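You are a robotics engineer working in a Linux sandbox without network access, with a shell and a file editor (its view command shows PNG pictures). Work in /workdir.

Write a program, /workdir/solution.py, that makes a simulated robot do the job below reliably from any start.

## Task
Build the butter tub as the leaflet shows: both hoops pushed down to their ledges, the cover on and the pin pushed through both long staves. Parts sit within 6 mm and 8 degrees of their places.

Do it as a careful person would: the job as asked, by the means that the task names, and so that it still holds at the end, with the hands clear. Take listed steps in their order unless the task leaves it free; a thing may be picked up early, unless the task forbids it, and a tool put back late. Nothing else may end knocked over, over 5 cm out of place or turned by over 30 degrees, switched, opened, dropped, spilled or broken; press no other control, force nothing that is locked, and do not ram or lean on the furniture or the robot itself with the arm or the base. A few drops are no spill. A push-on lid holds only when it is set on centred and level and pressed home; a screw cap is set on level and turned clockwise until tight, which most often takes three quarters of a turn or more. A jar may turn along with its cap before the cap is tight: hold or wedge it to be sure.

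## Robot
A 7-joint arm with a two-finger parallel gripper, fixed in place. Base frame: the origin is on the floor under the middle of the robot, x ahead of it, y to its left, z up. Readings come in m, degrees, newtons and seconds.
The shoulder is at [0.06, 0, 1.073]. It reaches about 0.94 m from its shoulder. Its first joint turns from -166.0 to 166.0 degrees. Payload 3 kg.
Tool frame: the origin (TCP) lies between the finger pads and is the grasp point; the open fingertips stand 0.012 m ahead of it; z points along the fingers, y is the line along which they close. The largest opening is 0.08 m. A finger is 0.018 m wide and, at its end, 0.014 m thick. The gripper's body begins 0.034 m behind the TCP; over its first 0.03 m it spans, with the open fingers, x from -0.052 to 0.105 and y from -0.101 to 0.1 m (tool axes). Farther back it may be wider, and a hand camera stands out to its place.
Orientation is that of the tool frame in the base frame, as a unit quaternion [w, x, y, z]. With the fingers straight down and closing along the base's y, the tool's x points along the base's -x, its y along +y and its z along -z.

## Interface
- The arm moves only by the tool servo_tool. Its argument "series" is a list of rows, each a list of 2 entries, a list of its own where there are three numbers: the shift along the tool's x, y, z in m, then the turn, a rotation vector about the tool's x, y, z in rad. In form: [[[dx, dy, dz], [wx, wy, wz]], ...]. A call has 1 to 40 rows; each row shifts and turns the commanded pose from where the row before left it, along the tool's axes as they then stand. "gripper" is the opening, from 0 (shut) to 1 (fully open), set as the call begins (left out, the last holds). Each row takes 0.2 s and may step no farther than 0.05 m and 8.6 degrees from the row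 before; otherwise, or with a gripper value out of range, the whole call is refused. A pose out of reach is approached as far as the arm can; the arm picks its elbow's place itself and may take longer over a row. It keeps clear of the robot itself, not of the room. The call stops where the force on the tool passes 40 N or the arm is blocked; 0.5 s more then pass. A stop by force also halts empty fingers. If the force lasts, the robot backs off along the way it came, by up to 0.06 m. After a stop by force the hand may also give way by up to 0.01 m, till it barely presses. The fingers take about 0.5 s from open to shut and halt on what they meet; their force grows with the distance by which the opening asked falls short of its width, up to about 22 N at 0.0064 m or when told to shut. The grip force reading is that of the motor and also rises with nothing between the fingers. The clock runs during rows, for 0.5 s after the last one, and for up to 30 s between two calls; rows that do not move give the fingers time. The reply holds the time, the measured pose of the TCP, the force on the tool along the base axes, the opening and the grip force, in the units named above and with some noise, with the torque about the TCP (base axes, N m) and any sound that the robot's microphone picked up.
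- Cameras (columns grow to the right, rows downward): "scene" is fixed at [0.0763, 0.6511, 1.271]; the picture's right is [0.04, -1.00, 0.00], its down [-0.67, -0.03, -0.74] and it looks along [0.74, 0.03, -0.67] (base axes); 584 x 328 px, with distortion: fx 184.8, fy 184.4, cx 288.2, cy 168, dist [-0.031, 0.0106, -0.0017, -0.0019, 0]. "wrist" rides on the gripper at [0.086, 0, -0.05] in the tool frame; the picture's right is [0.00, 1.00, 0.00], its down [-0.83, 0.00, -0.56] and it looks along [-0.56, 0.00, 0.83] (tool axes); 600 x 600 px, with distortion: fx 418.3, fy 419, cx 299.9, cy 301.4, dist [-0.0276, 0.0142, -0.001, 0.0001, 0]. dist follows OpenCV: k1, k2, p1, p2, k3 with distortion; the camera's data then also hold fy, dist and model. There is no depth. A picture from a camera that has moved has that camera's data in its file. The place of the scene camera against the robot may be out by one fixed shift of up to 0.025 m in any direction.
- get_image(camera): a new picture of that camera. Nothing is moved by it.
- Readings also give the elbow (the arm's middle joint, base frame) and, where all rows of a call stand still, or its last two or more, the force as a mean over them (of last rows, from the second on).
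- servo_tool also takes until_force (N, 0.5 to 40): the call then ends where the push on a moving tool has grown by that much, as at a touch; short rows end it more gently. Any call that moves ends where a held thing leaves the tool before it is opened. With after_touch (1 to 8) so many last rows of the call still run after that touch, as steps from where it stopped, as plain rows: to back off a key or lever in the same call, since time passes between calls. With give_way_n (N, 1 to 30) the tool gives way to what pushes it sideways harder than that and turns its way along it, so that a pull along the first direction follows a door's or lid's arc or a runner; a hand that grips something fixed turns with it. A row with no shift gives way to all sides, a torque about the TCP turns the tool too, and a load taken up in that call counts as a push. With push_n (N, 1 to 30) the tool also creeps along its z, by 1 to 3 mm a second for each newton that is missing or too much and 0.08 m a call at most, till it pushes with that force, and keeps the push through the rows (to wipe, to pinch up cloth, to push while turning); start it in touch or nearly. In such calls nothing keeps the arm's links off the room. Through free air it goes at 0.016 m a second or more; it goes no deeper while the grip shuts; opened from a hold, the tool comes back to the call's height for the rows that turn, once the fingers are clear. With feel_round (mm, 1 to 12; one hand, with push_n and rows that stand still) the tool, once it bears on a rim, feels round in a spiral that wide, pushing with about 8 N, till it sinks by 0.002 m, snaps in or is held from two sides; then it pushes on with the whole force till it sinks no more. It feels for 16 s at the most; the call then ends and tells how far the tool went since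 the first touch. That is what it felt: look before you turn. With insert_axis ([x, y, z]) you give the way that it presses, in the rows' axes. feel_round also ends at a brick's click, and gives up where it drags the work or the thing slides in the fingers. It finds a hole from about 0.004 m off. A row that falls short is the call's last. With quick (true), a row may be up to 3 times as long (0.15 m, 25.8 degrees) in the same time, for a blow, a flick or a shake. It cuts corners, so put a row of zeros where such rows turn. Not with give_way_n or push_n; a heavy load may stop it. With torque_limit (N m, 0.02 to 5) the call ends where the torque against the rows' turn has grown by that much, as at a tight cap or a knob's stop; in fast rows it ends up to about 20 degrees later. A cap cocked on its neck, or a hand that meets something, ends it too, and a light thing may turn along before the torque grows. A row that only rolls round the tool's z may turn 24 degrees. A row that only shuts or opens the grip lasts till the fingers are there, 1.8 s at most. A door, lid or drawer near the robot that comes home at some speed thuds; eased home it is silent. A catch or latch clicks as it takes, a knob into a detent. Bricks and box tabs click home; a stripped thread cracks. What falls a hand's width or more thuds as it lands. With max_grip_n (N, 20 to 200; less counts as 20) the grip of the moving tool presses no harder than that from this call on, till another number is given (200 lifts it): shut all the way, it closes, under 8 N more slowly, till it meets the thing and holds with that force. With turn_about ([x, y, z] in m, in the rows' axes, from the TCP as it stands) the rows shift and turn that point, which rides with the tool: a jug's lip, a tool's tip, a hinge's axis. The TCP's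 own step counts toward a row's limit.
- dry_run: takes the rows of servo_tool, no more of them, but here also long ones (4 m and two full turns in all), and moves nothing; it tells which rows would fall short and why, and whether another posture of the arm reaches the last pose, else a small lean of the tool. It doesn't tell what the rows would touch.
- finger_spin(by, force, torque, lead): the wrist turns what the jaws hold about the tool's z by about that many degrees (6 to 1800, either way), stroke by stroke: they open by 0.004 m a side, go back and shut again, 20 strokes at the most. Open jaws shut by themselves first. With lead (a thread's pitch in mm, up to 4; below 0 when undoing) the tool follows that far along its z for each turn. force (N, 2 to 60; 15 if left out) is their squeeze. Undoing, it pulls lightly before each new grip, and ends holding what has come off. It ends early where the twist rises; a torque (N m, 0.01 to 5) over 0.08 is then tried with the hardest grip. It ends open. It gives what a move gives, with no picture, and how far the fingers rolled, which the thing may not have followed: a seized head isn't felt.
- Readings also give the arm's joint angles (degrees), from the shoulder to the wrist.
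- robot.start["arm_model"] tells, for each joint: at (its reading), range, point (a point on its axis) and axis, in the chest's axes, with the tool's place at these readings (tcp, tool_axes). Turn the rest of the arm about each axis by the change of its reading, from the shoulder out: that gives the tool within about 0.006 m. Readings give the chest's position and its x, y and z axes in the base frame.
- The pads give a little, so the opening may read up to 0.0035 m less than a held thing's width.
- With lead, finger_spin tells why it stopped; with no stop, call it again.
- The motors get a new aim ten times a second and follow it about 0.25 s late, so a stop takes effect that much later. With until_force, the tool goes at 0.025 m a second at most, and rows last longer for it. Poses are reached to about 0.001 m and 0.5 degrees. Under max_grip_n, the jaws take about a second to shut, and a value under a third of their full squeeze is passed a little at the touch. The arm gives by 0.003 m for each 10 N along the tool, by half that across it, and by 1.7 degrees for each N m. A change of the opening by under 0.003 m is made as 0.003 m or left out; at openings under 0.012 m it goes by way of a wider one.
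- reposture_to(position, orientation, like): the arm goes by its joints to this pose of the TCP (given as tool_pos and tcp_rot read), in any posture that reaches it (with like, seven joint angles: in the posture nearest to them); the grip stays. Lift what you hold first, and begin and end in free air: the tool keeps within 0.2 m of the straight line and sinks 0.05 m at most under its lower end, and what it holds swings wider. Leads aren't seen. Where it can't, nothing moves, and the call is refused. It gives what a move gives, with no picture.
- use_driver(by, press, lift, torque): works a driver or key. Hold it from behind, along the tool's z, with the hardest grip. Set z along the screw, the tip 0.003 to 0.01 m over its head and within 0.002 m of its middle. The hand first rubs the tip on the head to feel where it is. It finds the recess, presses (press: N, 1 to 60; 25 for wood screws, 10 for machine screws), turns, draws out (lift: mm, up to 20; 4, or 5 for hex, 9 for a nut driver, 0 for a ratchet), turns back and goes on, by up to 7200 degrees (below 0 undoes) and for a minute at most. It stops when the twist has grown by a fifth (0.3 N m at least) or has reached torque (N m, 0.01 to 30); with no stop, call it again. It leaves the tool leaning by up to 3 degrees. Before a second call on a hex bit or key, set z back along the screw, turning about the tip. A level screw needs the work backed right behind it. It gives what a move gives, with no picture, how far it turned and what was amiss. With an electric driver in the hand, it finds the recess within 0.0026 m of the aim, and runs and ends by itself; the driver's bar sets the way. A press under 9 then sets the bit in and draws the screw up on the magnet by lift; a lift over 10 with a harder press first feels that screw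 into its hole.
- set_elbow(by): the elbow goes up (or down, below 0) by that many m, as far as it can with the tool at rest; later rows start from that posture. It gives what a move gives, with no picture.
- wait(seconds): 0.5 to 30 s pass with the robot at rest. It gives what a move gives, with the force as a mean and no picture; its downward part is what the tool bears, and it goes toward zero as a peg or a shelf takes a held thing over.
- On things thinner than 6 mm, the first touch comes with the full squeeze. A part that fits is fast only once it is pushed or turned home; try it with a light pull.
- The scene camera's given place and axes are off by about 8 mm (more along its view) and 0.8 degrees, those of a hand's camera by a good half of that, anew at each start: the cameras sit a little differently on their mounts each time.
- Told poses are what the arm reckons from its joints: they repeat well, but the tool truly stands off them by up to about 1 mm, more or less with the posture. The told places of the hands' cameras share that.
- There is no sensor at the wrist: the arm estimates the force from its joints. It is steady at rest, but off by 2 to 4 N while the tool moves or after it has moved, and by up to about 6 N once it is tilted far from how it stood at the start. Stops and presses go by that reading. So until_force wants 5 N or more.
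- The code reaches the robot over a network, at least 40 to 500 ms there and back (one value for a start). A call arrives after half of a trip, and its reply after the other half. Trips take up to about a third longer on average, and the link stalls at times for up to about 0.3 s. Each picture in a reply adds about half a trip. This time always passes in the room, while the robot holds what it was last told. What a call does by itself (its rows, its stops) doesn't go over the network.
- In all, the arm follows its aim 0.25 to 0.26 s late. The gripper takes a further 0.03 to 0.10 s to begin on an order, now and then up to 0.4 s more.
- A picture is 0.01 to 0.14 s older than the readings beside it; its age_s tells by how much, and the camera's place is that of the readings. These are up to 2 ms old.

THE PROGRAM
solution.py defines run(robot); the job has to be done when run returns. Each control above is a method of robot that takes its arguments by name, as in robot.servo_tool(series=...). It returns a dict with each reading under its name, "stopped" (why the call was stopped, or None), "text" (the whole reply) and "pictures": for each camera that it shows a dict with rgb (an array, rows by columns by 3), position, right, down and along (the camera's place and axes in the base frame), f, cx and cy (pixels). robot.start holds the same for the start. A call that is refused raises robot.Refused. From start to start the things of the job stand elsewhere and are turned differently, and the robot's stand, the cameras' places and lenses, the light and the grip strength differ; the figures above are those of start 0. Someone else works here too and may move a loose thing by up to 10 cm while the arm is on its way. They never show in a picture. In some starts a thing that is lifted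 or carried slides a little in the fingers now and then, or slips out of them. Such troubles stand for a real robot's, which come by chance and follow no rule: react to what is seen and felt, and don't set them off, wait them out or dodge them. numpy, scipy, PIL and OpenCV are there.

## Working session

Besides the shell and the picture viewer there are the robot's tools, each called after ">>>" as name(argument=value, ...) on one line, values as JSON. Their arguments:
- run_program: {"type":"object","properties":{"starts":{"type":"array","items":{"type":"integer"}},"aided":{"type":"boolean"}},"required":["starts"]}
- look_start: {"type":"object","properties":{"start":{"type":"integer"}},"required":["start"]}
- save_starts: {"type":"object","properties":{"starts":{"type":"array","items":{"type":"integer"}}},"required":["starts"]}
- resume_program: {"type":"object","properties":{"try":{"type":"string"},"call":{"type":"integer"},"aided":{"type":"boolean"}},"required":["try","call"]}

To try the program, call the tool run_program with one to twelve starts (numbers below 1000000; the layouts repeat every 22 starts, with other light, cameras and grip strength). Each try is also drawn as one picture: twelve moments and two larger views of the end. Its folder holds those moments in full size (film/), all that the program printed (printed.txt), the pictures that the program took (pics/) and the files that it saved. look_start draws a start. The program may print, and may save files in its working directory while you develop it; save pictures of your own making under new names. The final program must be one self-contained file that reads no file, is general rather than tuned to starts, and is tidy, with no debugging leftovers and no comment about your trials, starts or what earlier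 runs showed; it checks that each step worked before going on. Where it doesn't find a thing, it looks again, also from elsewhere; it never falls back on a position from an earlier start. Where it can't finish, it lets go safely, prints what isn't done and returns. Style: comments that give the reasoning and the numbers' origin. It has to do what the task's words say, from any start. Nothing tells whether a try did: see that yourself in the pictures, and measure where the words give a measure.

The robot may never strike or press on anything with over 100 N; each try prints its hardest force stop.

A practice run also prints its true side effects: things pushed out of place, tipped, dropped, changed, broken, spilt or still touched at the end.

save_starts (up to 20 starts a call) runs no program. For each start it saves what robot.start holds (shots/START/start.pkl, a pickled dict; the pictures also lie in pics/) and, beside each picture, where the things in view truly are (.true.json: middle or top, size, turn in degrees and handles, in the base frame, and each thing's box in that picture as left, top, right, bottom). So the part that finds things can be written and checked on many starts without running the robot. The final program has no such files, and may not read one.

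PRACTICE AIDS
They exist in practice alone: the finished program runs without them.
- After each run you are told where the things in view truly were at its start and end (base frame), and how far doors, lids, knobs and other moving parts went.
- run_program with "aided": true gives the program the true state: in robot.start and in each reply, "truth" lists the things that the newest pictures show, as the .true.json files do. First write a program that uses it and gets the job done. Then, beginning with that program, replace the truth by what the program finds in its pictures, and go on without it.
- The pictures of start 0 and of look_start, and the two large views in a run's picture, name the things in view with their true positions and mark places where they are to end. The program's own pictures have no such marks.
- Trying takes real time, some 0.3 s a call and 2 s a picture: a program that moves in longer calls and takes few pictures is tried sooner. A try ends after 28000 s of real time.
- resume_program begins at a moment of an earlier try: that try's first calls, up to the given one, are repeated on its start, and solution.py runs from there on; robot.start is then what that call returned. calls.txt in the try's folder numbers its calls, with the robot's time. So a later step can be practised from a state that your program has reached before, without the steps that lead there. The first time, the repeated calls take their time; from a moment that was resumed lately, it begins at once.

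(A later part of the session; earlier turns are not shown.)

```bash
cd /workdir/dev; cat src/80_grasps.py src/82_places.py
```

```text
# ------------------------------------------------------------------ grasps, and plans to move a part

PLAY = 4.5 * MM         # room between each finger and the part as the hand comes in
RELEASE = 2.5 * MM      # the same as it lets go
FINGER_ROOM, BODY_ROOM = 1.2 * MM, 4 * MM
STAND_OFF = 0.055
GROOVE_FLOOR, GROOVE_RADIUS = 5 * MM, 56 * MM


class Grasps:
    """Ways to hold a shape: tool poses in its frame, widths between the fingers, and what speaks against each.

    Grasps of one family differ only in depth. A shallow one is made with the fingertips on the table.
    """

    def __init__(self, T, width, cost, family, shallow):
        self.T, self.width, self.cost, self.family, self.shallow = T, width, cost, family, shallow

    def __len__(self):
        return len(self.T)

    def __getitem__(self, which):
        return Grasps(*(column[which] for column in vars(self).values()))

    def hands(self, play):
        """The hand's boxes in the tool frame for each grasp."""
        spread = np.concatenate([fingers(2.0) - fingers(0.0), 0 * HAND])
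        return hand_boxes(0.0) + spread * (opening_for(self.width, play) / 2)[:, None, None, None]


def opening_for(width, play):
    # The jaws reach openings under 12 mm only by way of a wider one.
    return np.maximum(width + 2 * play, 12.5 * MM)


def grasps_from(shape, table):
    """Grasps from rows of (TCP in mm, way in, closing line, width in mm, cost, family, shallow).

    The camera may be on either side; it should see the part's length, so that a slip can be measured.
    """
    tcp, way, closing, width, cost, family, shallow = (np.array(column * 2) for column in zip(*table))
    side = np.repeat([1, -1], len(table))
    T = pose(axes(way, side[:, None] * np.cross(closing, way)), tcp * MM)
    if hasattr(shape, "height"):
        spine = apply(inv(T @ CAMERA), np.linspace(0, shape.height, 16)[:, None] * UP)
        u = np.clip(spine[..., :2] / np.maximum(spine[..., 2:], 1e-3), -0.68, 0.68)
        cost = cost + 1.5 * np.exp(-norm(np.ptp(u, axis=1), axis=1) / 0.2)
    grasps = Grasps(T, width * MM, cost, 2 * family + (side > 0), shallow)
    return grasps[gaps(placed(T, HAND), shape.boxes, 0.004).min(1) > 2.5 * MM]


def edge_grasps(shape, roll):
    """The pads close on the stave's outer corners, their line turned by roll about its length.

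    They have to reach past those corners, since the bevels squeeze out of the grip.
    """
    top = shape.height / MM
    spots = [(22, 10.9, 42.1), (40, 10.9, 42.1), (67, 8, 40.2), (76, 8, 40.2), (85, 8, 40.2)]
    spots += [(z, 5.2, 38.4) for z in np.arange(108, top - 8, 14)]
    table = []
    for family, ((z, x, width), angle, side) in enumerate(product(spots, (0, 20, 35, 44, 52, 60, 70, 80, 90, 102, 115), (1, -1))):
        sin, cos = np.sin(angle * DEG), np.cos(angle * DEG)
        way = rot(2, roll) @ (side * sin, 0, -cos)
        deepest = 12 * sin + 9 * abs(cos)
        # One pad bites more than the middle and one less. Rolled by about 18 degrees,
        # the one on the inner face's side of the corner may lie flat on its bevel.
        lever = 20 * abs(np.sin(roll))
        spare = min(lever, (x - 2) * (side > 0 and abs(roll) > 11.5 * DEG) - lever)
        for least in [b for b in (1, 2, 3, 4.5, 6.5, 9) if b < deepest + spare - 1 and angle > 30] + [deepest + spare]:
            if least > 0.9:
                tcp = np.array([x, 0, z]) - (deepest + spare - least) / max(sin, 0.1) * way
                cost = 0.3 + 0.8 * np.exp(-least / 2.5) + 0.025 * min(abs(roll) / DEG, 10) + 0.005 * abs(z - 0.5 * top)
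                table.append((tcp, way, rot(2, roll)[:, 1], width * np.cos(roll), cost, family, least < 6))
    return table


def face_grasps(shape):
    """The outer pad has to cover the crown of the stave's arc, so it may be 7.5 mm off the middle at most."""
    top = shape.height / MM
    spots = [(top - 9, 8), (top - 3, 8), (top + 1, 8), (top - 16, 8), (76, 11), (32, 14)] + [(125, 8)] * (top > 150)
    table = []
    for (z, width), angle, y in product(spots, (0, 6, 12, 20, 35, 50, 65, 78, 90, 110), (-7.5, -4, 0, 4, 7.5)):
        for side in (1, -1) if angle else (1,):
            way = np.array([0, side * np.sin(angle * DEG), -np.cos(angle * DEG)])
            cost = 0.004 * y * y + 0.004 * angle + 0.004 * abs(z - top + 9) + 0.15 * (z > top - 5)
            table.append(((width / 2, y, z), way, (1, 0, 0), width, cost, 1000 + len(table), False))
    return table


def hoop_grasps(shape):
    """The wall is pinched by its upper part, so that the rest can go over the staves."""
    table = []
    for family, lean in enumerate(np.array([0, -15, 15, -30, 30, -45, 45]) * DEG):
        way = rot(0, lean) @ -UP
        tip = np.array([shape.radius / MM, 0, 9 + 9 * abs(np.sin(lean))])
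        table.append((tip - 12 * way, way, (1, 0, 0), 5.1, 0.02 * abs(lean) / DEG, family, False))
    return table


def cover_grasps():
    table = []
    for x, lean in product((0, -12, 12, -24, 24), np.array([0, -15, 15, -30, 30, -45, 45]) * DEG):
        way = rot(1, lean) @ -UP
        tip = np.array([x, 0, 19.5 + 9 * abs(np.sin(lean))])
        table.append((tip - 12 * way, way, (0, 1, 0), 14.8, 0.01 * abs(x) + 0.015 * abs(lean) / DEG, len(table), False))
    return table


def pin_grasps():
    """By the head, to push it home; by the shaft, only to lay it elsewhere."""
    table = []
    for family, ((z, width), angle) in enumerate(product(((160, 19.8), (125, 10), (90, 10), (55, 10)), (50, 70, 90, 110, 130))):
        sin, cos = np.sin(angle * DEG), np.cos(angle * DEG)
        way = np.array([sin, 0, -cos])
        for bite in (3, 5, 8, 11):
            tcp = z * UP - (12 * sin + 9 * abs(cos) - bite) / sin * way
            table.append((tcp, way, (0, 1, 0), width, 0.9 * np.exp(-bite / 3) + 0.008 * abs(angle - 90), family, bite < 7))
    return table


@lru_cache(maxsize=None)
def grasps_of(shape, rolls=()):
    if shape in STAVES:
        table = edge_grasps(shape, 0.0) + face_grasps(shape)
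        for k, roll in enumerate(rolls, 1):
            table += [(*row[:5], row[5] + 2000 * k, row[6]) for row in edge_grasps(shape, roll * DEG)]
        return grasps_from(shape, table)
    return grasps_from(shape, cover_grasps() if shape is COVER else pin_grasps() if shape is PIN else hoop_grasps(shape))


def grasps_for(part):
    """A lying stave also gets grasps with a more level closing line, so that both fingers can get low."""
    x, y, z = part.T[2, :3]
    if part.shape not in STAVES or abs(z) > 0.9 or abs(y) > abs(x):
        return grasps_of(part.shape)
    level = int(round(np.clip(np.arctan(y / x) / DEG, -20, 20)))
    return grasps_of(part.shape, tuple(roll for roll in (level, level - np.sign(level) * 4, level - np.sign(level) * 8)
                                       if roll * level > 0 and (roll == level or abs(roll) > 3)))


def alike(shape, T):
    """The poses in which the part looks the same."""
    if shape in STAVES:
        return [T]
    if shape is PIN:        # its x points down, or nearly
        T = pose(axes(T[:3, 2], (1e-3, 0, -1)), T[:3, 3])
        return [T @ pose(rot(2, angle * DEG)) for angle in (0, -25, 25, -50, 50)]
    count = 2 if shape is COVER else 24
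    return [T @ pose(rot(2, 2 * np.pi * k / count)) for k in range(count)]


def hand_room(tools, hands, obstacles):
    """For each tool pose, how much more room than they need the fingers and the rest of the hand have."""
    boxes = hands @ np.swapaxes(tools[:, None, :3, :3], -1, -2)
    boxes[..., 3, :] += tools[:, None, :3, 3]
    boxes[..., 4, :] = hands[..., 4, :]
    room = gaps(boxes, obstacles, 0.016)
    return np.minimum(room[:, :6].min(1) - FINGER_ROOM, (room[:, 6:].min(1) - BODY_ROOM) / 3)


class Hold:
    """The hand on a part at one pose: the way by which it comes or goes empty, and the way that it goes laden."""

    def __init__(self, T, grasps, k, way, laden, cost):
        self.T, self.index, self.way, self.laden, self.cost = T, k, way, laden, cost
        self.grasp, self.width, self.shallow = grasps.T[k], grasps.width[k], grasps.shallow[k]
        self.place = self.q_empty = self.q_laden = None

    def check(self, obstacles):
        """Find a posture from which the arm can go both ways, and add its cost."""
        tool = self.T @ self.grasp
        for q in postures(tool)[::7][:4]:
            ways = []
            for offsets in ([self.way], self.laden):
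                stops = [tool] + [shifted(tool, offset) for offset in offsets]
                ways.append(follow(q, np.concatenate([between(a, b, 0.025, 1) for a, b in zip(stops, stops[1:])])))
            if all(way is not None for way in ways) and gaps(link_boxes(np.concatenate([[q]] + ways)), obstacles).min() > 0.012:
                self.q_empty, self.q_laden = ways[0][-1], ways[1][-1]
                self.cost += posture_cost(q)
                return
        self.cost = np.inf


def holds(T, grasps, play, laden, obstacles):
    """The grasps of a part at T that leave the hand room, also on its way; laden lists offsets, the nearest first."""
    tools, hands = T @ grasps.T, grasps.hands(play)
    # The flange, 0.207 m behind the TCP, gets no farther than 0.8 m from the shoulder.
    live = np.flatnonzero((tools[:, 2, 2] < 0.1) & (norm(apply(tools, [(0, 0, -0.207)])[:, 0] - SHOULDER, axis=1) < 0.8))
    room = np.full(len(tools), -1.0)
    room[live] = hand_room(tools[live], hands[live], obstacles)
    live = np.flatnonzero(room > 0)
    live = live[np.lexsort((grasps.cost[live], grasps.family[live]))]
    live = live[np.unique(grasps.family[live], return_index=True)[1]]
    for start, end in zip([np.zeros(3)] + laden, laden):
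        for share in (0.4, 1):
            live = live[hand_room(shifted(tools[live], start + share * (end - start)), hands[live], obstacles) > 0]
    found = []
    back = -tools[:, :3, 2]
    rising = unit(UP - tools[:, 2:3, 1] * tools[:, :3, 1])
    for way in (back, unit(back + rising), rising):
        along = room[live]
        for distance in (0.008, 0.02, 0.035, STAND_OFF):
            along = np.minimum(along, hand_room(shifted(tools[live], distance * way[live]), hands[live], obstacles))
        found += [Hold(T, grasps, k, STAND_OFF * way[k], laden, 0.5 * np.exp(-r / (1.5 * MM)))
                  for k, r in zip(live, along) if r > 0]
        live = live[along <= 0]
    return found


def way_out(part, others):
    """A straight way by which the part comes free of the others, as near to straight up as can be, or None."""
    fixed = solid(others)
    ways = [UP] + [rot(2, a * DEG) @ rot(1, e * DEG) @ UP for e in (20, 45, 70) for a in range(0, 360, 45)]
    if abs(part.T[2, 2]) > 0.9:
        ways.insert(0, part.T[:3, 2] * np.sign(part.T[2, 2]))
    least = min(gaps(placed(part.T, part.shape.core), fixed).min(), 0) - 0.5 * MM
    for way in ways:
        steps = np.arange(3, 61, 3)[:, None] * MM * way
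        if gaps(placed(shifted(part.T, steps), part.shape.core), fixed).min() > least:
            return 0.06 * way
    return None


class Place:
    """Where a part may go, in the frame of the tub or the board, and the offsets by which it comes, the last first."""

    def __init__(self, frame, local, entry, cost=0.0, name=None):
        self.frame, self.local, self.offsets, self.cost, self.name = frame, local, entry, cost, name

    @property
    def T(self):
        return self.frame.T @ self.local

    @property
    def entry(self):
        return [self.frame.T[:3, :3] @ offset for offset in self.offsets]


def drops(shape, grasps, places, obstacles):
    """The holds in which the hand can bring a part to one of the places and let go."""
    found = []
    for place in places:
        for T in alike(shape, place.T):
            for hold in holds(T, grasps, RELEASE, place.entry, obstacles):
                hold.place = place
                hold.cost += place.cost
                found.append(hold)
    return found


def cheapest(sides, obstacles):
    """One hold from each list, all with the same grasp, of least cost; postures are sought only for hopeful ones."""
    def hope(hold):
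        return hold.cost + 0.1 * (hold.q_empty is None)

    groups = {}
    for k, side in enumerate(sides):
        for hold in sorted(side, key=hope):
            groups.setdefault(hold.index, [[] for _ in sides])[k].append(hold)
    groups = [group for group in groups.values() if all(group)]
    for _ in range(500 * bool(groups)):
        group = min(groups, key=lambda g: sum(hope(side[0]) for side in g))
        if any(side[0].cost == np.inf for side in group):
            break
        fresh = [side for side in group if side[0].q_empty is None]
        if not fresh:
            return [side[0] for side in group]
        fresh[0][0].check(obstacles)
        fresh[0].sort(key=hope)
    done = [[min(side, key=lambda h: np.inf if h.q_empty is None else h.cost) for side in group] for group in groups]
    done = [pair for pair in done if all(hold.q_empty is not None for hold in pair)]
    return min(done, key=total_cost, default=None)


def total_cost(plan):
    return sum(hold.cost for hold in plan) if plan else np.inf


def picks(part, others, obstacles):
    """The holds in which the hand can take the part and lift it free, and the grasps that they index."""
    lift = way_out(part, others)
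    grasps = grasps_for(part)
    found = [] if lift is None else [hold for T in alike(part.shape, part.T)
                                     for hold in holds(T, grasps, PLAY, [lift], obstacles)]
    used, indices = np.unique([hold.index for hold in found], return_inverse=True)
    grasps = grasps[used.astype(int)]
    grasps.family = np.arange(len(grasps))
    for hold, index in zip(found, indices):
        hold.index = index
        hold.cost += grasps.cost[index]
    return found, grasps
# ------------------------------------------------------------------ places, and sliding what cannot be gripped

BOARD_AREA = np.array([(-430, -215), (430, 115)]) * MM
TABLE_AREA = np.array([(-570, -232), (560, 260)]) * MM      # what there is of the table round the board


def within(points, area, margin=0.0):
    return ((points[..., :2] > area[0] + margin) & (points[..., :2] < area[1] - margin)).all(-1)


def groove_place(scene, k):
    """The k-th of ten places round the tub. The stave comes from outside, where its bevels have room."""
    turn, clear = k * 36 * DEG, 0.029 * UP      # 6 mm over the rim
    local = pose(rot(2, turn)) @ pose(p=(GROOVE_RADIUS, 0, GROOVE_FLOOR))
    return Place(scene.tub, local, [clear, clear + 0.02 * level_dir(turn)], name=k)


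def finished_tub(scene):
    """The boxes of all ten staves in their places."""
    return boxes_of([Part(SHORT if k % 5 else LONG, groove_place(scene, k).T) for k in range(10)])


def is_free(place, part, scene, margin):
    """Whether the loose parts leave room for this part in the place and on its way in."""
    others = np.concatenate([scene.clutter, boxes_of([p for p in scene.loose if p is not part])])
    poses = shifted(place.T, np.array([np.zeros(3)] + place.entry))
    return gaps(placed(poses, part.shape.boxes), others).min() > margin


def slot_places(scene, part):
    """The free slots of the racks: a stave stands in one while the hand takes a new grip."""
    places = [Place(scene.board, pose(rot(2, turn), (x * MM, y * MM, 0)) @ pose(p=(-7 * MM, 0, 0)), [0.035 * UP], 1.0)
              for x, y, turn in product(RACK_SLOTS, RACK_ROWS, (0, np.pi))]
    places = [place for place in places if is_free(place, part, scene, 7 * MM)]
    lying = [p.middle for p in scene.loose if p is not part and p.shape in STAVES and p.T[2, 2] < 0.9]
    for place in places:        # a stave that stands is in the way of those that lie near
        place.cost += sum(0.15 * np.exp(-norm((middle - place.T[:3, 3])[:2]) / 0.08) for middle in lying)
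    return places


def resting(shape, flat_down=True):
    """The pose of a part that lies on the plane z = 0 with its middle over the origin and its length along x."""
    if shape is PIN:                            # on its head and its tip
        R, support = rot(1, 88 * DEG), (9.9, 0, 145)
    elif shape in STAVES and flat_down:
        R, support = axes((1, 0, 0), UP), (0, 0, 0)
    elif shape in STAVES:                       # on its thickest step and its top
        R, support = rot(1, 90 * DEG + np.arctan(6 * MM / (shape.height - 0.057))), (14, 0, 52)
    else:
        R, support = np.eye(3), (0, 0, 0)
    return pose(R, -np.r_[(R @ shape.middle)[:2], (R @ support)[2] * MM])


def lying_places(scene, part, avoid=()):
    """Roomy places to lay a part on the board, in good reach, clear of the tub and far from the points to avoid."""
    shape, board = part.shape, scene.board
    x, y = np.meshgrid(np.arange(-0.41, 0.42, 0.025), np.arange(-0.2, 0.11, 0.025))
    spots = np.c_[x.ravel(), y.ravel(), 0 * x.ravel()]
    spots = spots[norm(spots - apply(inv(board.T), scene.tub.T[:3, 3]), axis=1) > 0.15]
    others = np.concatenate([scene.clutter, board.boxes[1:], boxes_of(scene.parts(part, board)), finished_tub(scene)])
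    base = 2 * np.abs(out_from_shoulder(apply(board.T, spots)) - 0.55)
    for point in avoid:
        base += np.exp(-norm((apply(board.T, spots) - point)[:, :2], axis=1) / 0.08)
    places = []
    turns = np.arange(1 if hasattr(shape, "radius") else 12) * 30 * DEG
    for flat_down, turn in product((True, False)[:1 + (shape in STAVES)], turns):
        local = pose(rot(2, turn), spots) @ resting(shape, flat_down)
        room = gaps(placed(board.T @ local, shape.boxes), others, 0.045).min(1)
        on_board = within(apply(local, shape.points[::5]), BOARD_AREA, -6 * MM).all(1)
        cost = np.where(on_board & (room > 7 * MM), base + 20 * (0.045 - room), np.inf)
        for _ in range(2):
            k = cost.argmin()
            if cost[k] < np.inf:
                places.append(Place(board, local[k], [0.05 * UP], 2 + cost[k]))
                cost[norm(spots - spots[k], axis=1) < 0.08] = np.inf
    return sorted(places, key=lambda place: place.cost)


def slides(scene, part):
    """Level motions that bring a lying part to where the fingers have room beside it, the shortest first.

    Each is the motion, the pose in which the part should come to lie, and whether it sinks on the way.
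    """
    shape, board = part.shape, scene.board
    lie = resting(shape, part.T[2, 0] > 0)
    length = 0 if shape is COVER else 2
    yaw = heading(board.T[:3, :3].T @ part.T[:3, length])
    steps = np.array([np.zeros(3)] + [d * MM * level_dir(a) for d in (12, 24, 38, 55, 80, 115, 160, 220)
                                      for a in np.r_[np.arange(16) * np.pi / 8, yaw, yaw + np.pi]])
    turns = np.array([0, -10, 10, -22, 22, -38, 38, -60, 60]) * DEG
    steps, turns = np.repeat(steps, len(turns), 0), np.tile(turns, len(steps))
    spots = apply(inv(board.T), part.middle) * [1, 1, 0] + steps
    ends = pose(rot(2, yaw + turns), spots) @ lie
    rim = apply(ends, shape.points[::5])
    # It has to end with its middle well on the board, or wholly on the table.
    on_board = within(spots, BOARD_AREA, 0.024) & (part.middle[2] > board.T[2, 3] + 2 * MM)
    on_table = ~within(rim, BOARD_AREA, -2 * MM).any(1) & within(rim, TABLE_AREA).all(1)
    ends = board.T @ shifted(ends, -BOARD_THICKNESS * on_table[:, None] * UP)
    others = scene.parts(part)
    standing = np.concatenate([scene.clutter, boxes_of([p for p in others if p is not board]), board.boxes[1:]])
    live = np.flatnonzero(on_board | on_table)
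    live = live[gaps(placed(ends[live], shape.boxes), standing).min(1) > MM]

    def motions(share):
        R = rot(2, share * turns[live])
        return pose(R, part.middle - R @ part.middle + share * steps[live] @ board.T[:3, :3].T)

    fixed = np.concatenate([solid(others), scene.tub.boxes])
    least = min(gaps(placed(part.T, shape.core), fixed).min() - 0.7 * MM, MM)
    for share in (0.1, 0.2, 0.35, 0.5, 0.65, 0.8, 1):
        live = live[gaps(placed(motions(share) @ part.T, shape.core), fixed).min(1) > least]
    # The room for the fingers beside the best few places along its length.
    sides = np.array([box((x - 11, x + 11), (side * 24, side * 45), (3, 40))
                      for x in np.linspace(-0.7, 0.7, 5) * shape.size / MM for side in (-1, 1)])
    frames = board.T @ pose(rot(2, yaw + turns[live]), spots[live] - BOARD_THICKNESS * on_table[live, None] * UP)
    room = gaps(placed(frames, sides), np.concatenate([standing, board.boxes[:1]]), 0.02)
    room = np.sort(room.reshape(len(live), 5, 2).min(2), 1)[:, -3:]
    cost = (norm(steps[live], axis=1) / 0.1 + np.abs(turns[live]) / (50 * DEG) + (room < 2 * MM).sum(1) * 0.5
            + 6 * np.maximum(0, out_from_shoulder(frames[:, :3, 3]) - 0.68))
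    moves = motions(1)
    return [(moves[k], ends[live[k]], abs(apply(ends[live[k]], shape.middle)[2] - part.middle[2]) > 2 * MM)
            for k in np.argsort(cost) if room[k, -1] > 2 * MM]


def finger_path(scene, part, motion):
    """A posture over the part and the tool's poses by which the shut fingertips press on it and slide it; or None."""
    shape = part.shape
    if shape in STAVES and part.T[2, 0] > 0:
        points = [(14, 0, 30), (11, 0, 75), (8, 0, shape.height / MM - 17)]
    elif shape in STAVES:                       # between the two places on which it rests
        points = [(0, 0, z) for z in np.linspace(66, shape.height / MM - 22, 3)]
    else:
        points = [(x, 0, 32) for x in (-22, 0, 22)] if shape is COVER else [(0, 0, z) for z in (40, 90, 158)]
    points = apply(part.T, np.array(points) * MM) + (shape is PIN) * np.outer((5, 5, 9.9), UP) * MM
    length = part.T[:3, 0 if shape is COVER else 2]
    turn = to_rotvec(motion[:3, :3])[2]
    # Pressed where it moves the most, the part turns with the fingers.
    order = np.argsort(-norm(apply(motion, points) - points, axis=1)) if abs(turn) > DEG else (1, 0, 2)
    tool, obstacles = hand_boxes(0.0), scene.obstacles(part)
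    for lean, point, across in product((0, 18, -18, 32, -32), points[list(order)], (0, 90)):
        for closing in (rot(2, (across + flip) * DEG) @ unit(length * [1, 1, 0]) for flip in (0, 180)):
            way = from_rotvec(lean * DEG * closing) @ -UP
            side = np.cross(closing, way)
            start = pose(axes(way, side), point - 0.012 * way + 9 * MM * np.sign(np.round(side[2], 3)) * side)
            R = rot(2, np.linspace(0, turn, 9))
            moved = np.linspace(part.middle, apply(motion, part.middle), 9)
            path = pose(R, moved - R @ part.middle) @ start
            above = shifted(start, 0.04 * UP)
            route_poses = np.concatenate([between(above, start, 0.02, 1), path, [shifted(path[-1], 0.04 * UP)]])
            if gaps(placed(route_poses, tool), obstacles).min() > 1.5 * MM:
                for q in postures(above)[::9][:3]:
                    if follow(q, route_poses) is not None:
                        return q, path
    return None
```

```bash
cd /workdir/dev; cat devkit.py build.py lib.py ex/e2.py ex/e4.py t.py t2.py
```

```text
# ---- development only
import io, os, pickle, time, json
np.set_printoptions(precision=4, suppress=True, linewidth=170)
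SH = {s.name: s for s in (SHORT, LONG, LIGHT_HOOP, DARK_HOOP, COVER, PIN, BOTTOM, BOARD)}


class Counted:
    def __init__(self, robot, n=0):
        self.r, self.n, self.start, self.Refused, self.last, self.truth = robot, n, robot.start, robot.Refused, robot.start, {}

    def __getattr__(self, name):
        f = getattr(self.r, name)

        def g(**kw):
            out = f(**kw)
            self.n += 1
            self.last = out if 'clock' in out else self.last
            return out
        return g


class Saver(pickle.Pickler):
    def persistent_id(self, o):
        if isinstance(o, Shape) and o.name in SH: return ('shape', o.name)
        if isinstance(o, Counted): return ('robot', '')
        if isinstance(o, View): return ('view', '')
        if isinstance(o, type) and o.__name__ in globals() and globals()[o.__name__] is o and o.__module__ == Shape.__module__: return ('class', o.__name__)


def checkpoint(obj, robot, name=''):
    with open(f'cp_{robot.n}.pkl', 'wb') as f:
        Saver(f, 2).dump(obj)
    print('checkpoint', robot.n, name, 't=%.0f' % robot.last['clock'], 'cpu=%.0f' % time.process_time())


def restore(path, robot):
    class Loader(pickle.Unpickler):
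        def persistent_load(self, k):
            return {'shape': lambda: SH[k[1]], 'robot': lambda: robot, 'view': lambda: None, 'class': lambda: globals()[k[1]]}[k[0]]()
    return Loader(open(path, 'rb')).load()


def describe(scene, p):
    T = inv(scene.board.T) @ p.T
    return f"{p.shape.name} s{p.score:.2f} at {(apply(T, p.shape.middle) * 1e3).round(1)} base {p.middle.round(4)} tilt {np.degrees(np.arccos(np.clip(T[2, 2], -1, 1))):.1f} x.up {T[2, 0]:.2f}"


def err(arm, T):
    return f"err {((arm.T[:3, 3] - T[:3, 3]) * 1e3).round(2)} {(to_rotvec(arm.T[:3, :3] @ T[:3, :3].T) / DEG).round(2)} F {arm.force.round(1)} gap {arm.opening * 1e3:.1f} {arm.stopped}"
import glob,sys
src=''.join(open(f).read().rstrip()+'\n\n\n' for f in sorted(glob.glob('/workdir/dev/src/*.py')))
if len(sys.argv)>1: src+=open('/workdir/dev/devkit.py').read()+'\n\n'+open(sys.argv[1]).read()
open('/workdir/solution.py','w').write(src.rstrip()+'\n')
import glob,json,os,sys,time,pickle
os.environ.setdefault('OMP_NUM_THREADS','1'); os.environ.setdefault('OPENBLAS_NUM_THREADS','1')
for _f in sorted(glob.glob('/workdir/dev/src/*.py')):
    exec(compile(open(_f).read(),_f,'exec'))
from mont import mont
np.set_printoptions(precision=4,suppress=True,linewidth=170)
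SCANS=['007_start0','007_start7']+['008_start%d'%s for s in (111,112,113,114,115,119,120,121,123,128)]
def load(run,mount=None,opening=0.08,only=None):
    mount=mount or Mount(); out=[]
    for f in sorted(glob.glob(f'/workdir/runs/{run}/pics/*_wrist.png'),key=lambda f:int(f.split('/')[-1].split('_')[0])):
        name=int(f.split('/')[-1].split('_')[0])
        if only is not None and name not in only: continue
        p=json.load(open(f[:-4]+'.json')); p['rgb']=cv2.imread(f)[...,::-1].copy(); v=View(p,mount,opening); v.name=name; out.append(v)
    return out
def truth(run): return json.load(open(f'/workdir/runs/{run}/truth.json'))
COLS=[(0,255,255),(255,255,0),(255,0,255),(0,255,0),(0,0,255),(255,128,0),(0,128,255),(255,255,255),(128,255,128),(255,128,128)]
def draw(view,parts,scale=1,centre=None,half=None,lines=(),cover=True,labels=False):
    if centre is None: o=np.zeros(2); size=view.size
    else: o=view.pixels(np.asarray(centre,float))-half; size=np.array([2*half,2*half])
    M=np.array([[scale,0,-o[0]*scale],[0,scale,-o[1]*scale]],float)
    im=cv2.warpAffine(view.rgb[...,::-1].copy(),M,tuple(int(x) for x in size*scale),flags=cv2.INTER_CUBIC)
    def seg(a,b,c):
        a,b=[np.clip((view.pixels(x)-o)*scale*16,-1e6,1e6).astype(int) for x in (a,b)]
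        for p,q in zip(a,b): cv2.line(im,tuple(p.tolist()),tuple(q.tolist()),c,1,cv2.LINE_AA,4)
    for k,p in enumerate(parts):
        i=seen(p,view,boxes_of([q for q in parts if q is not p and q.shape not in (BOARD,BOTTOM)]) if cover else NO_BOXES); s=p.shape
        d=s.along[i]*s.length[i,None]*0.3
        seg(apply(p.T,s.points[i]-d),apply(p.T,s.points[i]+d),COLS[k%10])
        if labels:
            u=(view.pixels(p.middle)-o)*scale
            if np.abs(u).max()<1e4: cv2.putText(im,str(k),(int(u[0]),int(u[1])),0,0.5,COLS[k%10],2)
    if len(lines): seg(lines[:,0],lines[:,1],(0,0,255))
    return im
def scan(r):
    off,tubT,bT,k=pickle.load(open(f'/workdir/runs/{r}/cal.pkl','rb')); m=Mount(); m.offset=off
    return load(r,m)[k:],Part(BOTTOM,tubT),Part(BOARD,bT)
def tcentre(p): return apply(p.T,(0.007,0,p.shape.height/2))
def compare(staves,T,verbose=True):
    T=[x for x in T if x['name'].endswith('stave')]; used=set(); out=[]
    for k,p in enumerate(staves):
        d=[norm(tcentre(p)-x['centre']) for x in T]; j=int(np.argmin(d)); x=T[j]
        tilt=np.degrees(np.arccos(p.T[2,2])); yaw=heading(p.T[:3,0])/DEG
        ok=d[j]<0.004 and x['name']==p.shape.name and abs(tilt-x['tilt'])<2.5
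        if ok: used.add(j)
        out.append(f"{k}:{'ok' if ok else 'BAD'} {p.shape.name[0]} s{p.score:.2f} l{getattr(p,'lead',0):.2f} d{d[j]*1e3:.1f} t{tilt:.0f}/{x['tilt']}"+(f" g{p.gain:.0f} b{p.face[0]:.2f} c{p.face[1][0]:.0f},{p.face[1][1]/p.face[1][0]:.2f},{p.face[1][2]/p.face[1][0]:.2f}" if hasattr(p,'face') else ''))
    if verbose: print('  ',' | '.join(out if verbose==2 else [o for o,p in zip(out,staves) if 'BAD' in o or p.score<0.62]))
    miss=[x for j,x in enumerate(T) if j not in used]
    print('   missed',[(x['name'][0],x['centre'],x['tilt']) for x in miss])
SH={s.name:s for s in (SHORT,LONG,LIGHT_HOOP,DARK_HOOP,COVER,PIN,BOTTOM,BOARD)}
def ref(r): return [Part(SH[n],T) for n,T in pickle.load(open(f'/workdir/runs/{r}/ref.pkl','rb'))]
def residuals(items,key):
    """items: (part, view, cover). key(point mm, along)->group; prints the shift of each group in the part's frame"""
    G={}
    for p,v,cov in items:
        f=matches(p,v,cov,3)
        if not f: continue
        i,P,n,off,cl,_=f; g=pull(v,P,n)@p.T[:3,:3]
        for k,gg,o,c in zip(i,g,off,cl):
            kk=key(p.shape.points[k]*1e3,p.shape.along[k])
            if kk is not None: G.setdefault(kk,[]).append(np.r_[gg,o,c])
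    for k in sorted(G):
        A=np.array(G[k]); st,H=robust_step(A[:,:3]*1e-3,A[:,3],A[:,4],np.ones(3)*1,0.7)
        print(k,len(A),'clear %.2f'%A[:,4].mean(),st.round(2),'res %.2f'%np.median(np.abs(A[:,:3]*1e-3@st-A[:,3])[A[:,4]>0.5]) if (A[:,4]>0.5).any() else '')
def planim(b,lines=(),boxes=NO_BOXES,title='',k=430):
    im=np.full((int(.85*k),int(1.4*k),3),255,np.uint8); Bi=inv(b.T)
    px=lambda P:(np.c_[(P[:,0]+.7)*k,(0.55-P[:,1])*k]).astype(np.int32)
    col=lambda z:tuple(int(c) for c in cv2.applyColorMap(np.uint8([[np.clip(z/0.27*255+15,0,255)]]),cv2.COLORMAP_JET)[0,0])
    for tips in sorted(corners(boxes),key=lambda t:t[:,2].max()):
        X=apply(Bi,tips); cv2.polylines(im,[cv2.convexHull(px(X))],True,col(X[:,2].max()),1)
    for l in lines:
        X=apply(Bi,l); u=px(X); cv2.line(im,tuple(u[0].tolist()),tuple(u[1].tolist()),col(X[:,2].mean()),1,cv2.LINE_AA)
    u=px(apply(Bi,SHOULDER[None]))[0]; cv2.circle(im,tuple(u.tolist()),int(.79*k),(200,200,200))
    cv2.putText(im,title,(5,15),0,0.5,(0,0,0)); cv2.rectangle(im,(0,0),(im.shape[1]-1,im.shape[0]-1),(0,0,0)); return im
exec(compile(open('/workdir/dev/devkit.py').read(),'devkit','exec'))
def run(robot):
    robot = Counted(robot, 88)
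    scene = restore('/workdir/runs/010_start113/cp_88.pkl', robot); scene.views = []; scene.clutter = NO_BOXES
    arm = scene.arm; arm.note(robot.start)
    part = min(scene.loose, key=lambda p: norm(p.middle - scene.on_board(-0.112, -0.01, 0.062)))
    views = scene.inspect(part)
    new = scene.refit(part, views); print(describe(scene, part)); print(describe(scene, new)); part.T = new.T
    best = None
    for side in (1, -1):
        G = pose(axes(-UP, (0, side, 0)), (0.004, 0, 0.116))
        T = part.T @ G
        c, qs = stance(T, [0.06 * UP], scene.obstacles(part)); print(side, c)
        if best is None or c < best[0]: best = c, qs, T, G
    c, qs, T, G = best
    arm.grip(0.02)
    travel(arm, qs[0], shifted(T, 0.06 * UP), hand_boxes(0.02), scene.obstacles()); print('pre', err(arm, shifted(T, 0.06 * UP)))
    P = shifted(T, 0.06 * UP)
    arm.servo(rest=1); print('rest', err(arm, P))
    for k in range(3):
        arm.servo(P); print('corr', err(arm, P))
    v = arm.picture(); new = scene.refit(part, views + [v]); print(describe(scene, new))
    T = new.T @ G
    arm.servo(T, step=0.02); print('down', err(arm, T))
    arm.servo(T); print('corr', err(arm, T))
    arm.grip(0); print('grip', err(arm, T), robot.last['finger_force'], robot.last['clock'])
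    arm.servo(rest=2); print('grip', err(arm, T), robot.last['finger_force'], robot.last['clock'])
    H = inv(arm.T) @ new.T
    arm.servo(shifted(T, 0.07 * UP)); print('lift', err(arm, shifted(T, 0.07 * UP)))
    v = arm.picture(); held = Part(SHORT, arm.T @ H)
    fit(held, [v]); rate(held, [v]); H2 = inv(arm.T) @ held.T
    print('in hand', held.score, (H2 - H)[:3, 3] * 1e3, to_rotvec(H2[:3, :3] @ H[:3, :3].T) / DEG)
    # place
    S = scene.tub.T @ pose(rot(2, 72 * DEG)) @ pose(p=(0.056, 0, 0.004))
    Tp = S @ inv(H2)
    c, qs = stance(Tp, [0.06 * UP], scene.obstacles(part)); print(c)
    tool = np.concatenate([hand_boxes(0.008), placed(H2, SHORT.boxes)])
    travel(arm, qs[0], shifted(Tp, 0.06 * UP), tool, scene.obstacles(part)); print('pre', err(arm, shifted(Tp, 0.06 * UP)))
    arm.servo(shifted(Tp, 0.03 * UP)); arm.servo(shifted(Tp, 0.03 * UP));  print('pre', err(arm, shifted(Tp, 0.03 * UP)))
    v = arm.picture(); held = Part(SHORT, arm.T @ H2)
    fit(held, [v]); rate(held, [v]); H3 = inv(arm.T) @ held.T
    print('in hand', held.score, (H3 - H)[:3, 3] * 1e3, to_rotvec(H3[:3, :3] @ H[:3, :3].T) / DEG)
    tub = rate(fit(Part(BOTTOM, scene.tub.T), [v], held.boxes, stiffness=LEVEL), [v], held.boxes); print('tub', tub.score, (tub.T - scene.tub.T)[:3, 3] * 1e3)
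    checkpoint(scene, robot)
    arm.servo(shifted(Tp, -0.01 * UP), step=0.005, until_force=6); print('touch', err(arm, Tp), robot.last['text'])
    arm.servo(rest=3); print('rest', err(arm, Tp))
    print('foot in tub', apply(inv(scene.tub.T) @ arm.T @ H3, (0, 0, 0)) * 1e3)
    v = arm.picture()
    arm.grip(0.014); print('open', err(arm, Tp))
    arm.servo(shifted(arm.T, 0.05 * UP))
    part.T = S
    views = scene.inspect(part, 3); new = scene.refit(part, views)
    D = inv(S) @ new.T; print('placed', new.score, D[:3, 3] * 1e3, to_rotvec(D[:3, :3]) / DEG)
    tub = scene.refit(scene.tub, views); print('tub', tub.score, (tub.T - scene.tub.T)[:3, 3] * 1e3)
    checkpoint(scene, robot)
def run(robot):
    robot = Counted(robot, 88)
    scene = restore('/workdir/runs/010_start113/cp_88.pkl', robot); scene.views = []
    scene.clutter = NO_BOXES
    arm = scene.arm; arm.aim = np.eye(4); arm.note(robot.start)
    Bd = scene.board.T[:3, :3]
    def drag(part, z, opening, move, turn, mode, lean=0):
        views = scene.inspect(part)
        new = scene.refit(part, views, (8, 5, 3, 2, 2)); print('----', z, opening, move, turn, mode, describe(scene, new)); part.T = new.T
        P = apply(part.T, (0, 0, z * MM))
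        best = None
        for s in (1, -1):
            zz = part.T[:3, 0] if opening else -UP
            R = axes(zz, s * np.cross(part.T[:3, 2], zz))
            T = pose(R, P - 0.012 * zz + (0.003 * UP if not opening else 0))
            q = postures(shifted(T, 0.05 * UP))
            if len(q) and (best is None or posture_cost(q[0]) < best[0]): best = posture_cost(q[0]), q[0], T
        _, q, T = best
        arm.grip(opening)
        travel(arm, q, shifted(T, 0.05 * UP), hand_boxes(opening), scene.obstacles())
        arm.servo(shifted(T, 0.012 * UP)); arm.servo(shifted(T, -0.01 * UP), step=0.004, until_force=6); print('touch', err(arm, T)[:70])
        A = arm.T
        M = nudged(np.eye(4), A[:3, 3], np.r_[Bd @ np.array(move) * MM, 0, 0, turn * DEG])
        if mode == 'pos':
            A = shifted(A, -0.002 * UP); arm.servo(A)
            arm.servo(M @ A, step=0.005, turn=3 * DEG)
        else:
            arm.servo(rest=3, push_n=mode)
            arm.servo(M @ arm.T, step=0.004, turn=3 * DEG, push_n=mode)
        print('dragged', err(arm, M @ A))
        arm.aim = arm.T
        arm.servo(shifted(arm.T, 0.05 * UP))
        old = part.T; part.T = M @ old
        views = scene.inspect(part)
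        cands = [scene.refit(Part(part.shape, G), views, (12, 8, 5, 3, 2, 2)) for G in (part.T, old, shifted(old, M[:3, 3] * 0 + Bd @ np.array(move) * MM))]
        scene.loose.remove(part)
        cands = [scene.refit(Part(part.shape, G), views, (12, 8, 5, 3, 2, 2)) for G in list(between(old, part.T, 0.005, 4 * DEG)) + [old]]
        new = max(cands, key=lambda p: p.gain); scene.loose.append(part)
        print('result', new.score, 'moved', (Bd.T @ (apply(new.T, (0, 0, z * MM)) - P) * 1e3).round(1), 'turned', (heading(new.T[:3, 2]) - heading(old[:3, 2])) / DEG, describe(scene, new))
        part.T = new.T
    part = min(scene.loose, key=lambda p: norm(p.middle - scene.on_board(0.128, -0.126, 0.006)))
    drag(part, 80, 0, (50, 0, 0), 0, 'pos')
    drag(part, 80, 0, (0, 20, 0), 30, 'pos')
    drag(part, 82, 0.035, (0, -20, 0), -30, 'pos')
    drag(part, 60, 0, (30, 0, 0), 0, 6)
    part = min(scene.loose, key=lambda p: norm(p.middle - scene.on_board(-0.446, 0.002, 0)))
    drag(part, 70, 0, (-35, 0, 0), 0, 6)
from t2 import *
def plan_for(scene,part,places,T=None):
    ghost=Part(part.shape,part.T if T is None else T); obs=scene.obstacles(part)
    P,G=picks(ghost,scene.parts(part),obs)
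    return cheapest([P,drops(part.shape,G,places,obs)] if places else [P],obs) if P else None
for r in SCANS:
    scene=mk(r); bT=scene.board.T
    def d(T): T=inv(bT)@T; return f"{(apply(T,SHORT.middle)*1e3).round()} up {T[2,:3].round(2)} yaw {heading(T[:3,2])/DEG:.0f}"
    places=lambda part:slot_places(scene,part)+([groove_place(scene,k) for k in (0,5)] if part.shape is LONG else [])
    while scene.loose:
        t=time.time(); done=False
        for part in sorted(scene.loose,key=lambda p:-p.middle[2]):
            if plan_for(scene,part,places(part)): scene.loose.remove(part); done=True; break
        if done: continue
        for part in scene.loose:
            if not plan_for(scene,part,None): continue
            for n,pl in enumerate(lying_places(scene,part)):
                if plan_for(scene,part,[pl]) and plan_for(scene,part,places(part),pl.T):
                    print(r,'lay',part.shape.name[0],d(part.T),'->',d(pl.T),n,'%.1fs'%(time.time()-t)); part.T=pl.T; done=True; break
            if done: break
        if done: continue
        for part in scene.loose:
            S=slides(scene,part)
            for n,(M,E,sink) in enumerate(S[:60]):
                if plan_for(scene,part,None,E) and finger_path(scene,part,M):
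                    print(r,'slide',part.shape.name[0],d(part.T),'->',d(E),sink,n,len(S),'%.1fs'%(time.time()-t)); part.T=E; done=True; break
            if done: break
        if not done:
            for part in scene.loose: print(r,'STUCK',d(part.T),len(slides(scene,part)),bool(plan_for(scene,part,None)))
            break
from lib import *
class A: pass
def mk(r):
    off,tubT,bT,k=pickle.load(open(f'/workdir/runs/{r}/cal.pkl','rb'))
    a=A(); a.T=np.eye(4); scene=Scene(a); scene.unknown=NO_BOXES; scene.tub=Part(BOTTOM,nearest_turn(tubT,bT,36*DEG)); scene.board=Part(BOARD,bT); scene.loose=ref(r); return scene
if __name__=='__main__':
  ims=[]
  for r in SCANS:
    scene=mk(r); bT=scene.board.T
    while True:
        for part in scene.loose:
            obs=scene.obstacles(part); P,G=picks(part,scene.parts(part),obs)
            if cheapest([P],obs): scene.loose.remove(part); break
        else: break
    for part in scene.loose:
        T=inv(bT)@part.T; obs=scene.obstacles(part); P,G=picks(part,scene.parts(part),obs)
        print(r,part.shape.name[0],(apply(T,part.shape.middle)*1e3).round(),'up',T[2,:3].round(2),'yaw %.0f'%(heading(T[:3,2])/DEG),'r %.2f'%out_from_shoulder(part.middle),'lift' if way_out(part,scene.parts(part)) is not None else 'BLOCKED',len(P))
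    ims.append(planim(scene.board,boxes=boxes_of(scene.parts()),title=r,k=370)[60:])
  mont(ims,3,'/workdir/pics/a.png',1,1)
```

```bash
cd /workdir; ls runs runs/010_start113 runs/010_start113/film | head -60; cat runs/010_start113/truth.json | head -c 2500; tail -30 runs/010_start113/printed.txt
```

```text
runs:
002_start1
004_start1
005_start1
006_start0
007_start0
007_start7
008_start111
008_start112
008_start113
008_start114
008_start115
008_start119
008_start120
008_start121
008_start123
008_start128
009_start113
010_start113
011_start113
012_start113
013_start113
014_start113

runs/010_start113:
calls.txt
cp_88.pkl
film
film.png
pics
printed.txt
solution.py

runs/010_start113/film:
00_0s.png
01_7s.png
02_18s.png
03_24s.png
04_35s.png
05_40s.png
06_52s.png
07_58s.png
08_69s.png
09_74s.png
10_87s.png
11_88s.png
88 88.2 26.183333911
tub bottom s0.81 at [-0.   0.1 13.9] base [0.5939 0.3267 0.7435] tilt 0.0 x.up 0.00
board s0.50 at [  0.  -50.    5.5] base [0.5586 0.2912 0.735 ] tilt 0.0 x.up 0.00
leaflet s0.00 at [229.1 305.4  78.8] base [0.9718 0.3809 0.8084] tilt 30.0 x.up 0.00
light hoop s0.73 at [175.2  25.2   7.9] base [0.7357 0.2207 0.7374] tilt 0.7 x.up 0.01
dark hoop s0.67 at [ 338.2 -137.1    8.3] base [ 0.7365 -0.0093  0.7378] tilt 0.3 x.up 0.00
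short stave s0.79 at [-446.     2.2   -0.6] base [0.2798 0.6432 0.729 ] tilt 94.0 x.up -0.94
short stave s0.81 at [ 128.2 -126.4    6.2] base [0.5954 0.1466 0.7357] tilt 94.0 x.up -1.00
short stave s0.82 at [-300.2  -90.4   24.8] base [0.3176 0.4747 0.7543] tilt 73.7 x.up 0.95
long stave s0.79 at [-377.1 -130.7   25.3] base [0.2347 0.5004 0.7548] tilt 91.2 x.up -1.00
short stave s0.76 at [-239.7  -95.7   23.7] base [0.3567 0.4282 0.7533] tilt 72.8 x.up -0.95
short stave s0.79 at [-346.   101.5    6. ] base [0.4207 0.6428 0.7355] tilt 95.6 x.up -0.99
long stave s0.80 at [-497.  -173.6   -1.8] base [0.1195 0.5548 0.7277] tilt 93.8 x.up -0.97
short stave s0.69 at [-143.6   89.5    6.3] base [0.5555 0.4913 0.7358] tilt 94.0 x.up -0.99
short stave s0.74 at [-111.8   -9.9   62.8] base [0.5078 0.3985 0.7924] tilt 0.2 x.up -0.00
short stave s0.56 at [-207.9   93.2   62.5] base [0.5125 0.5394 0.7921] tilt 0.1 x.up -0.00
pin s0.70 at [ -14.4 -159.9   16.8] base [0.4708 0.2235 0.7463] tilt 90.1 x.up -0.00
clutter 2 mount [ 3.8078  5.1796 -7.2163] [-0.3843  0.3357 -0.0545]
checkpoint 88  t=88 cpu=26
Truecat: runs/010_start113/truth.json: No such file or directory
```

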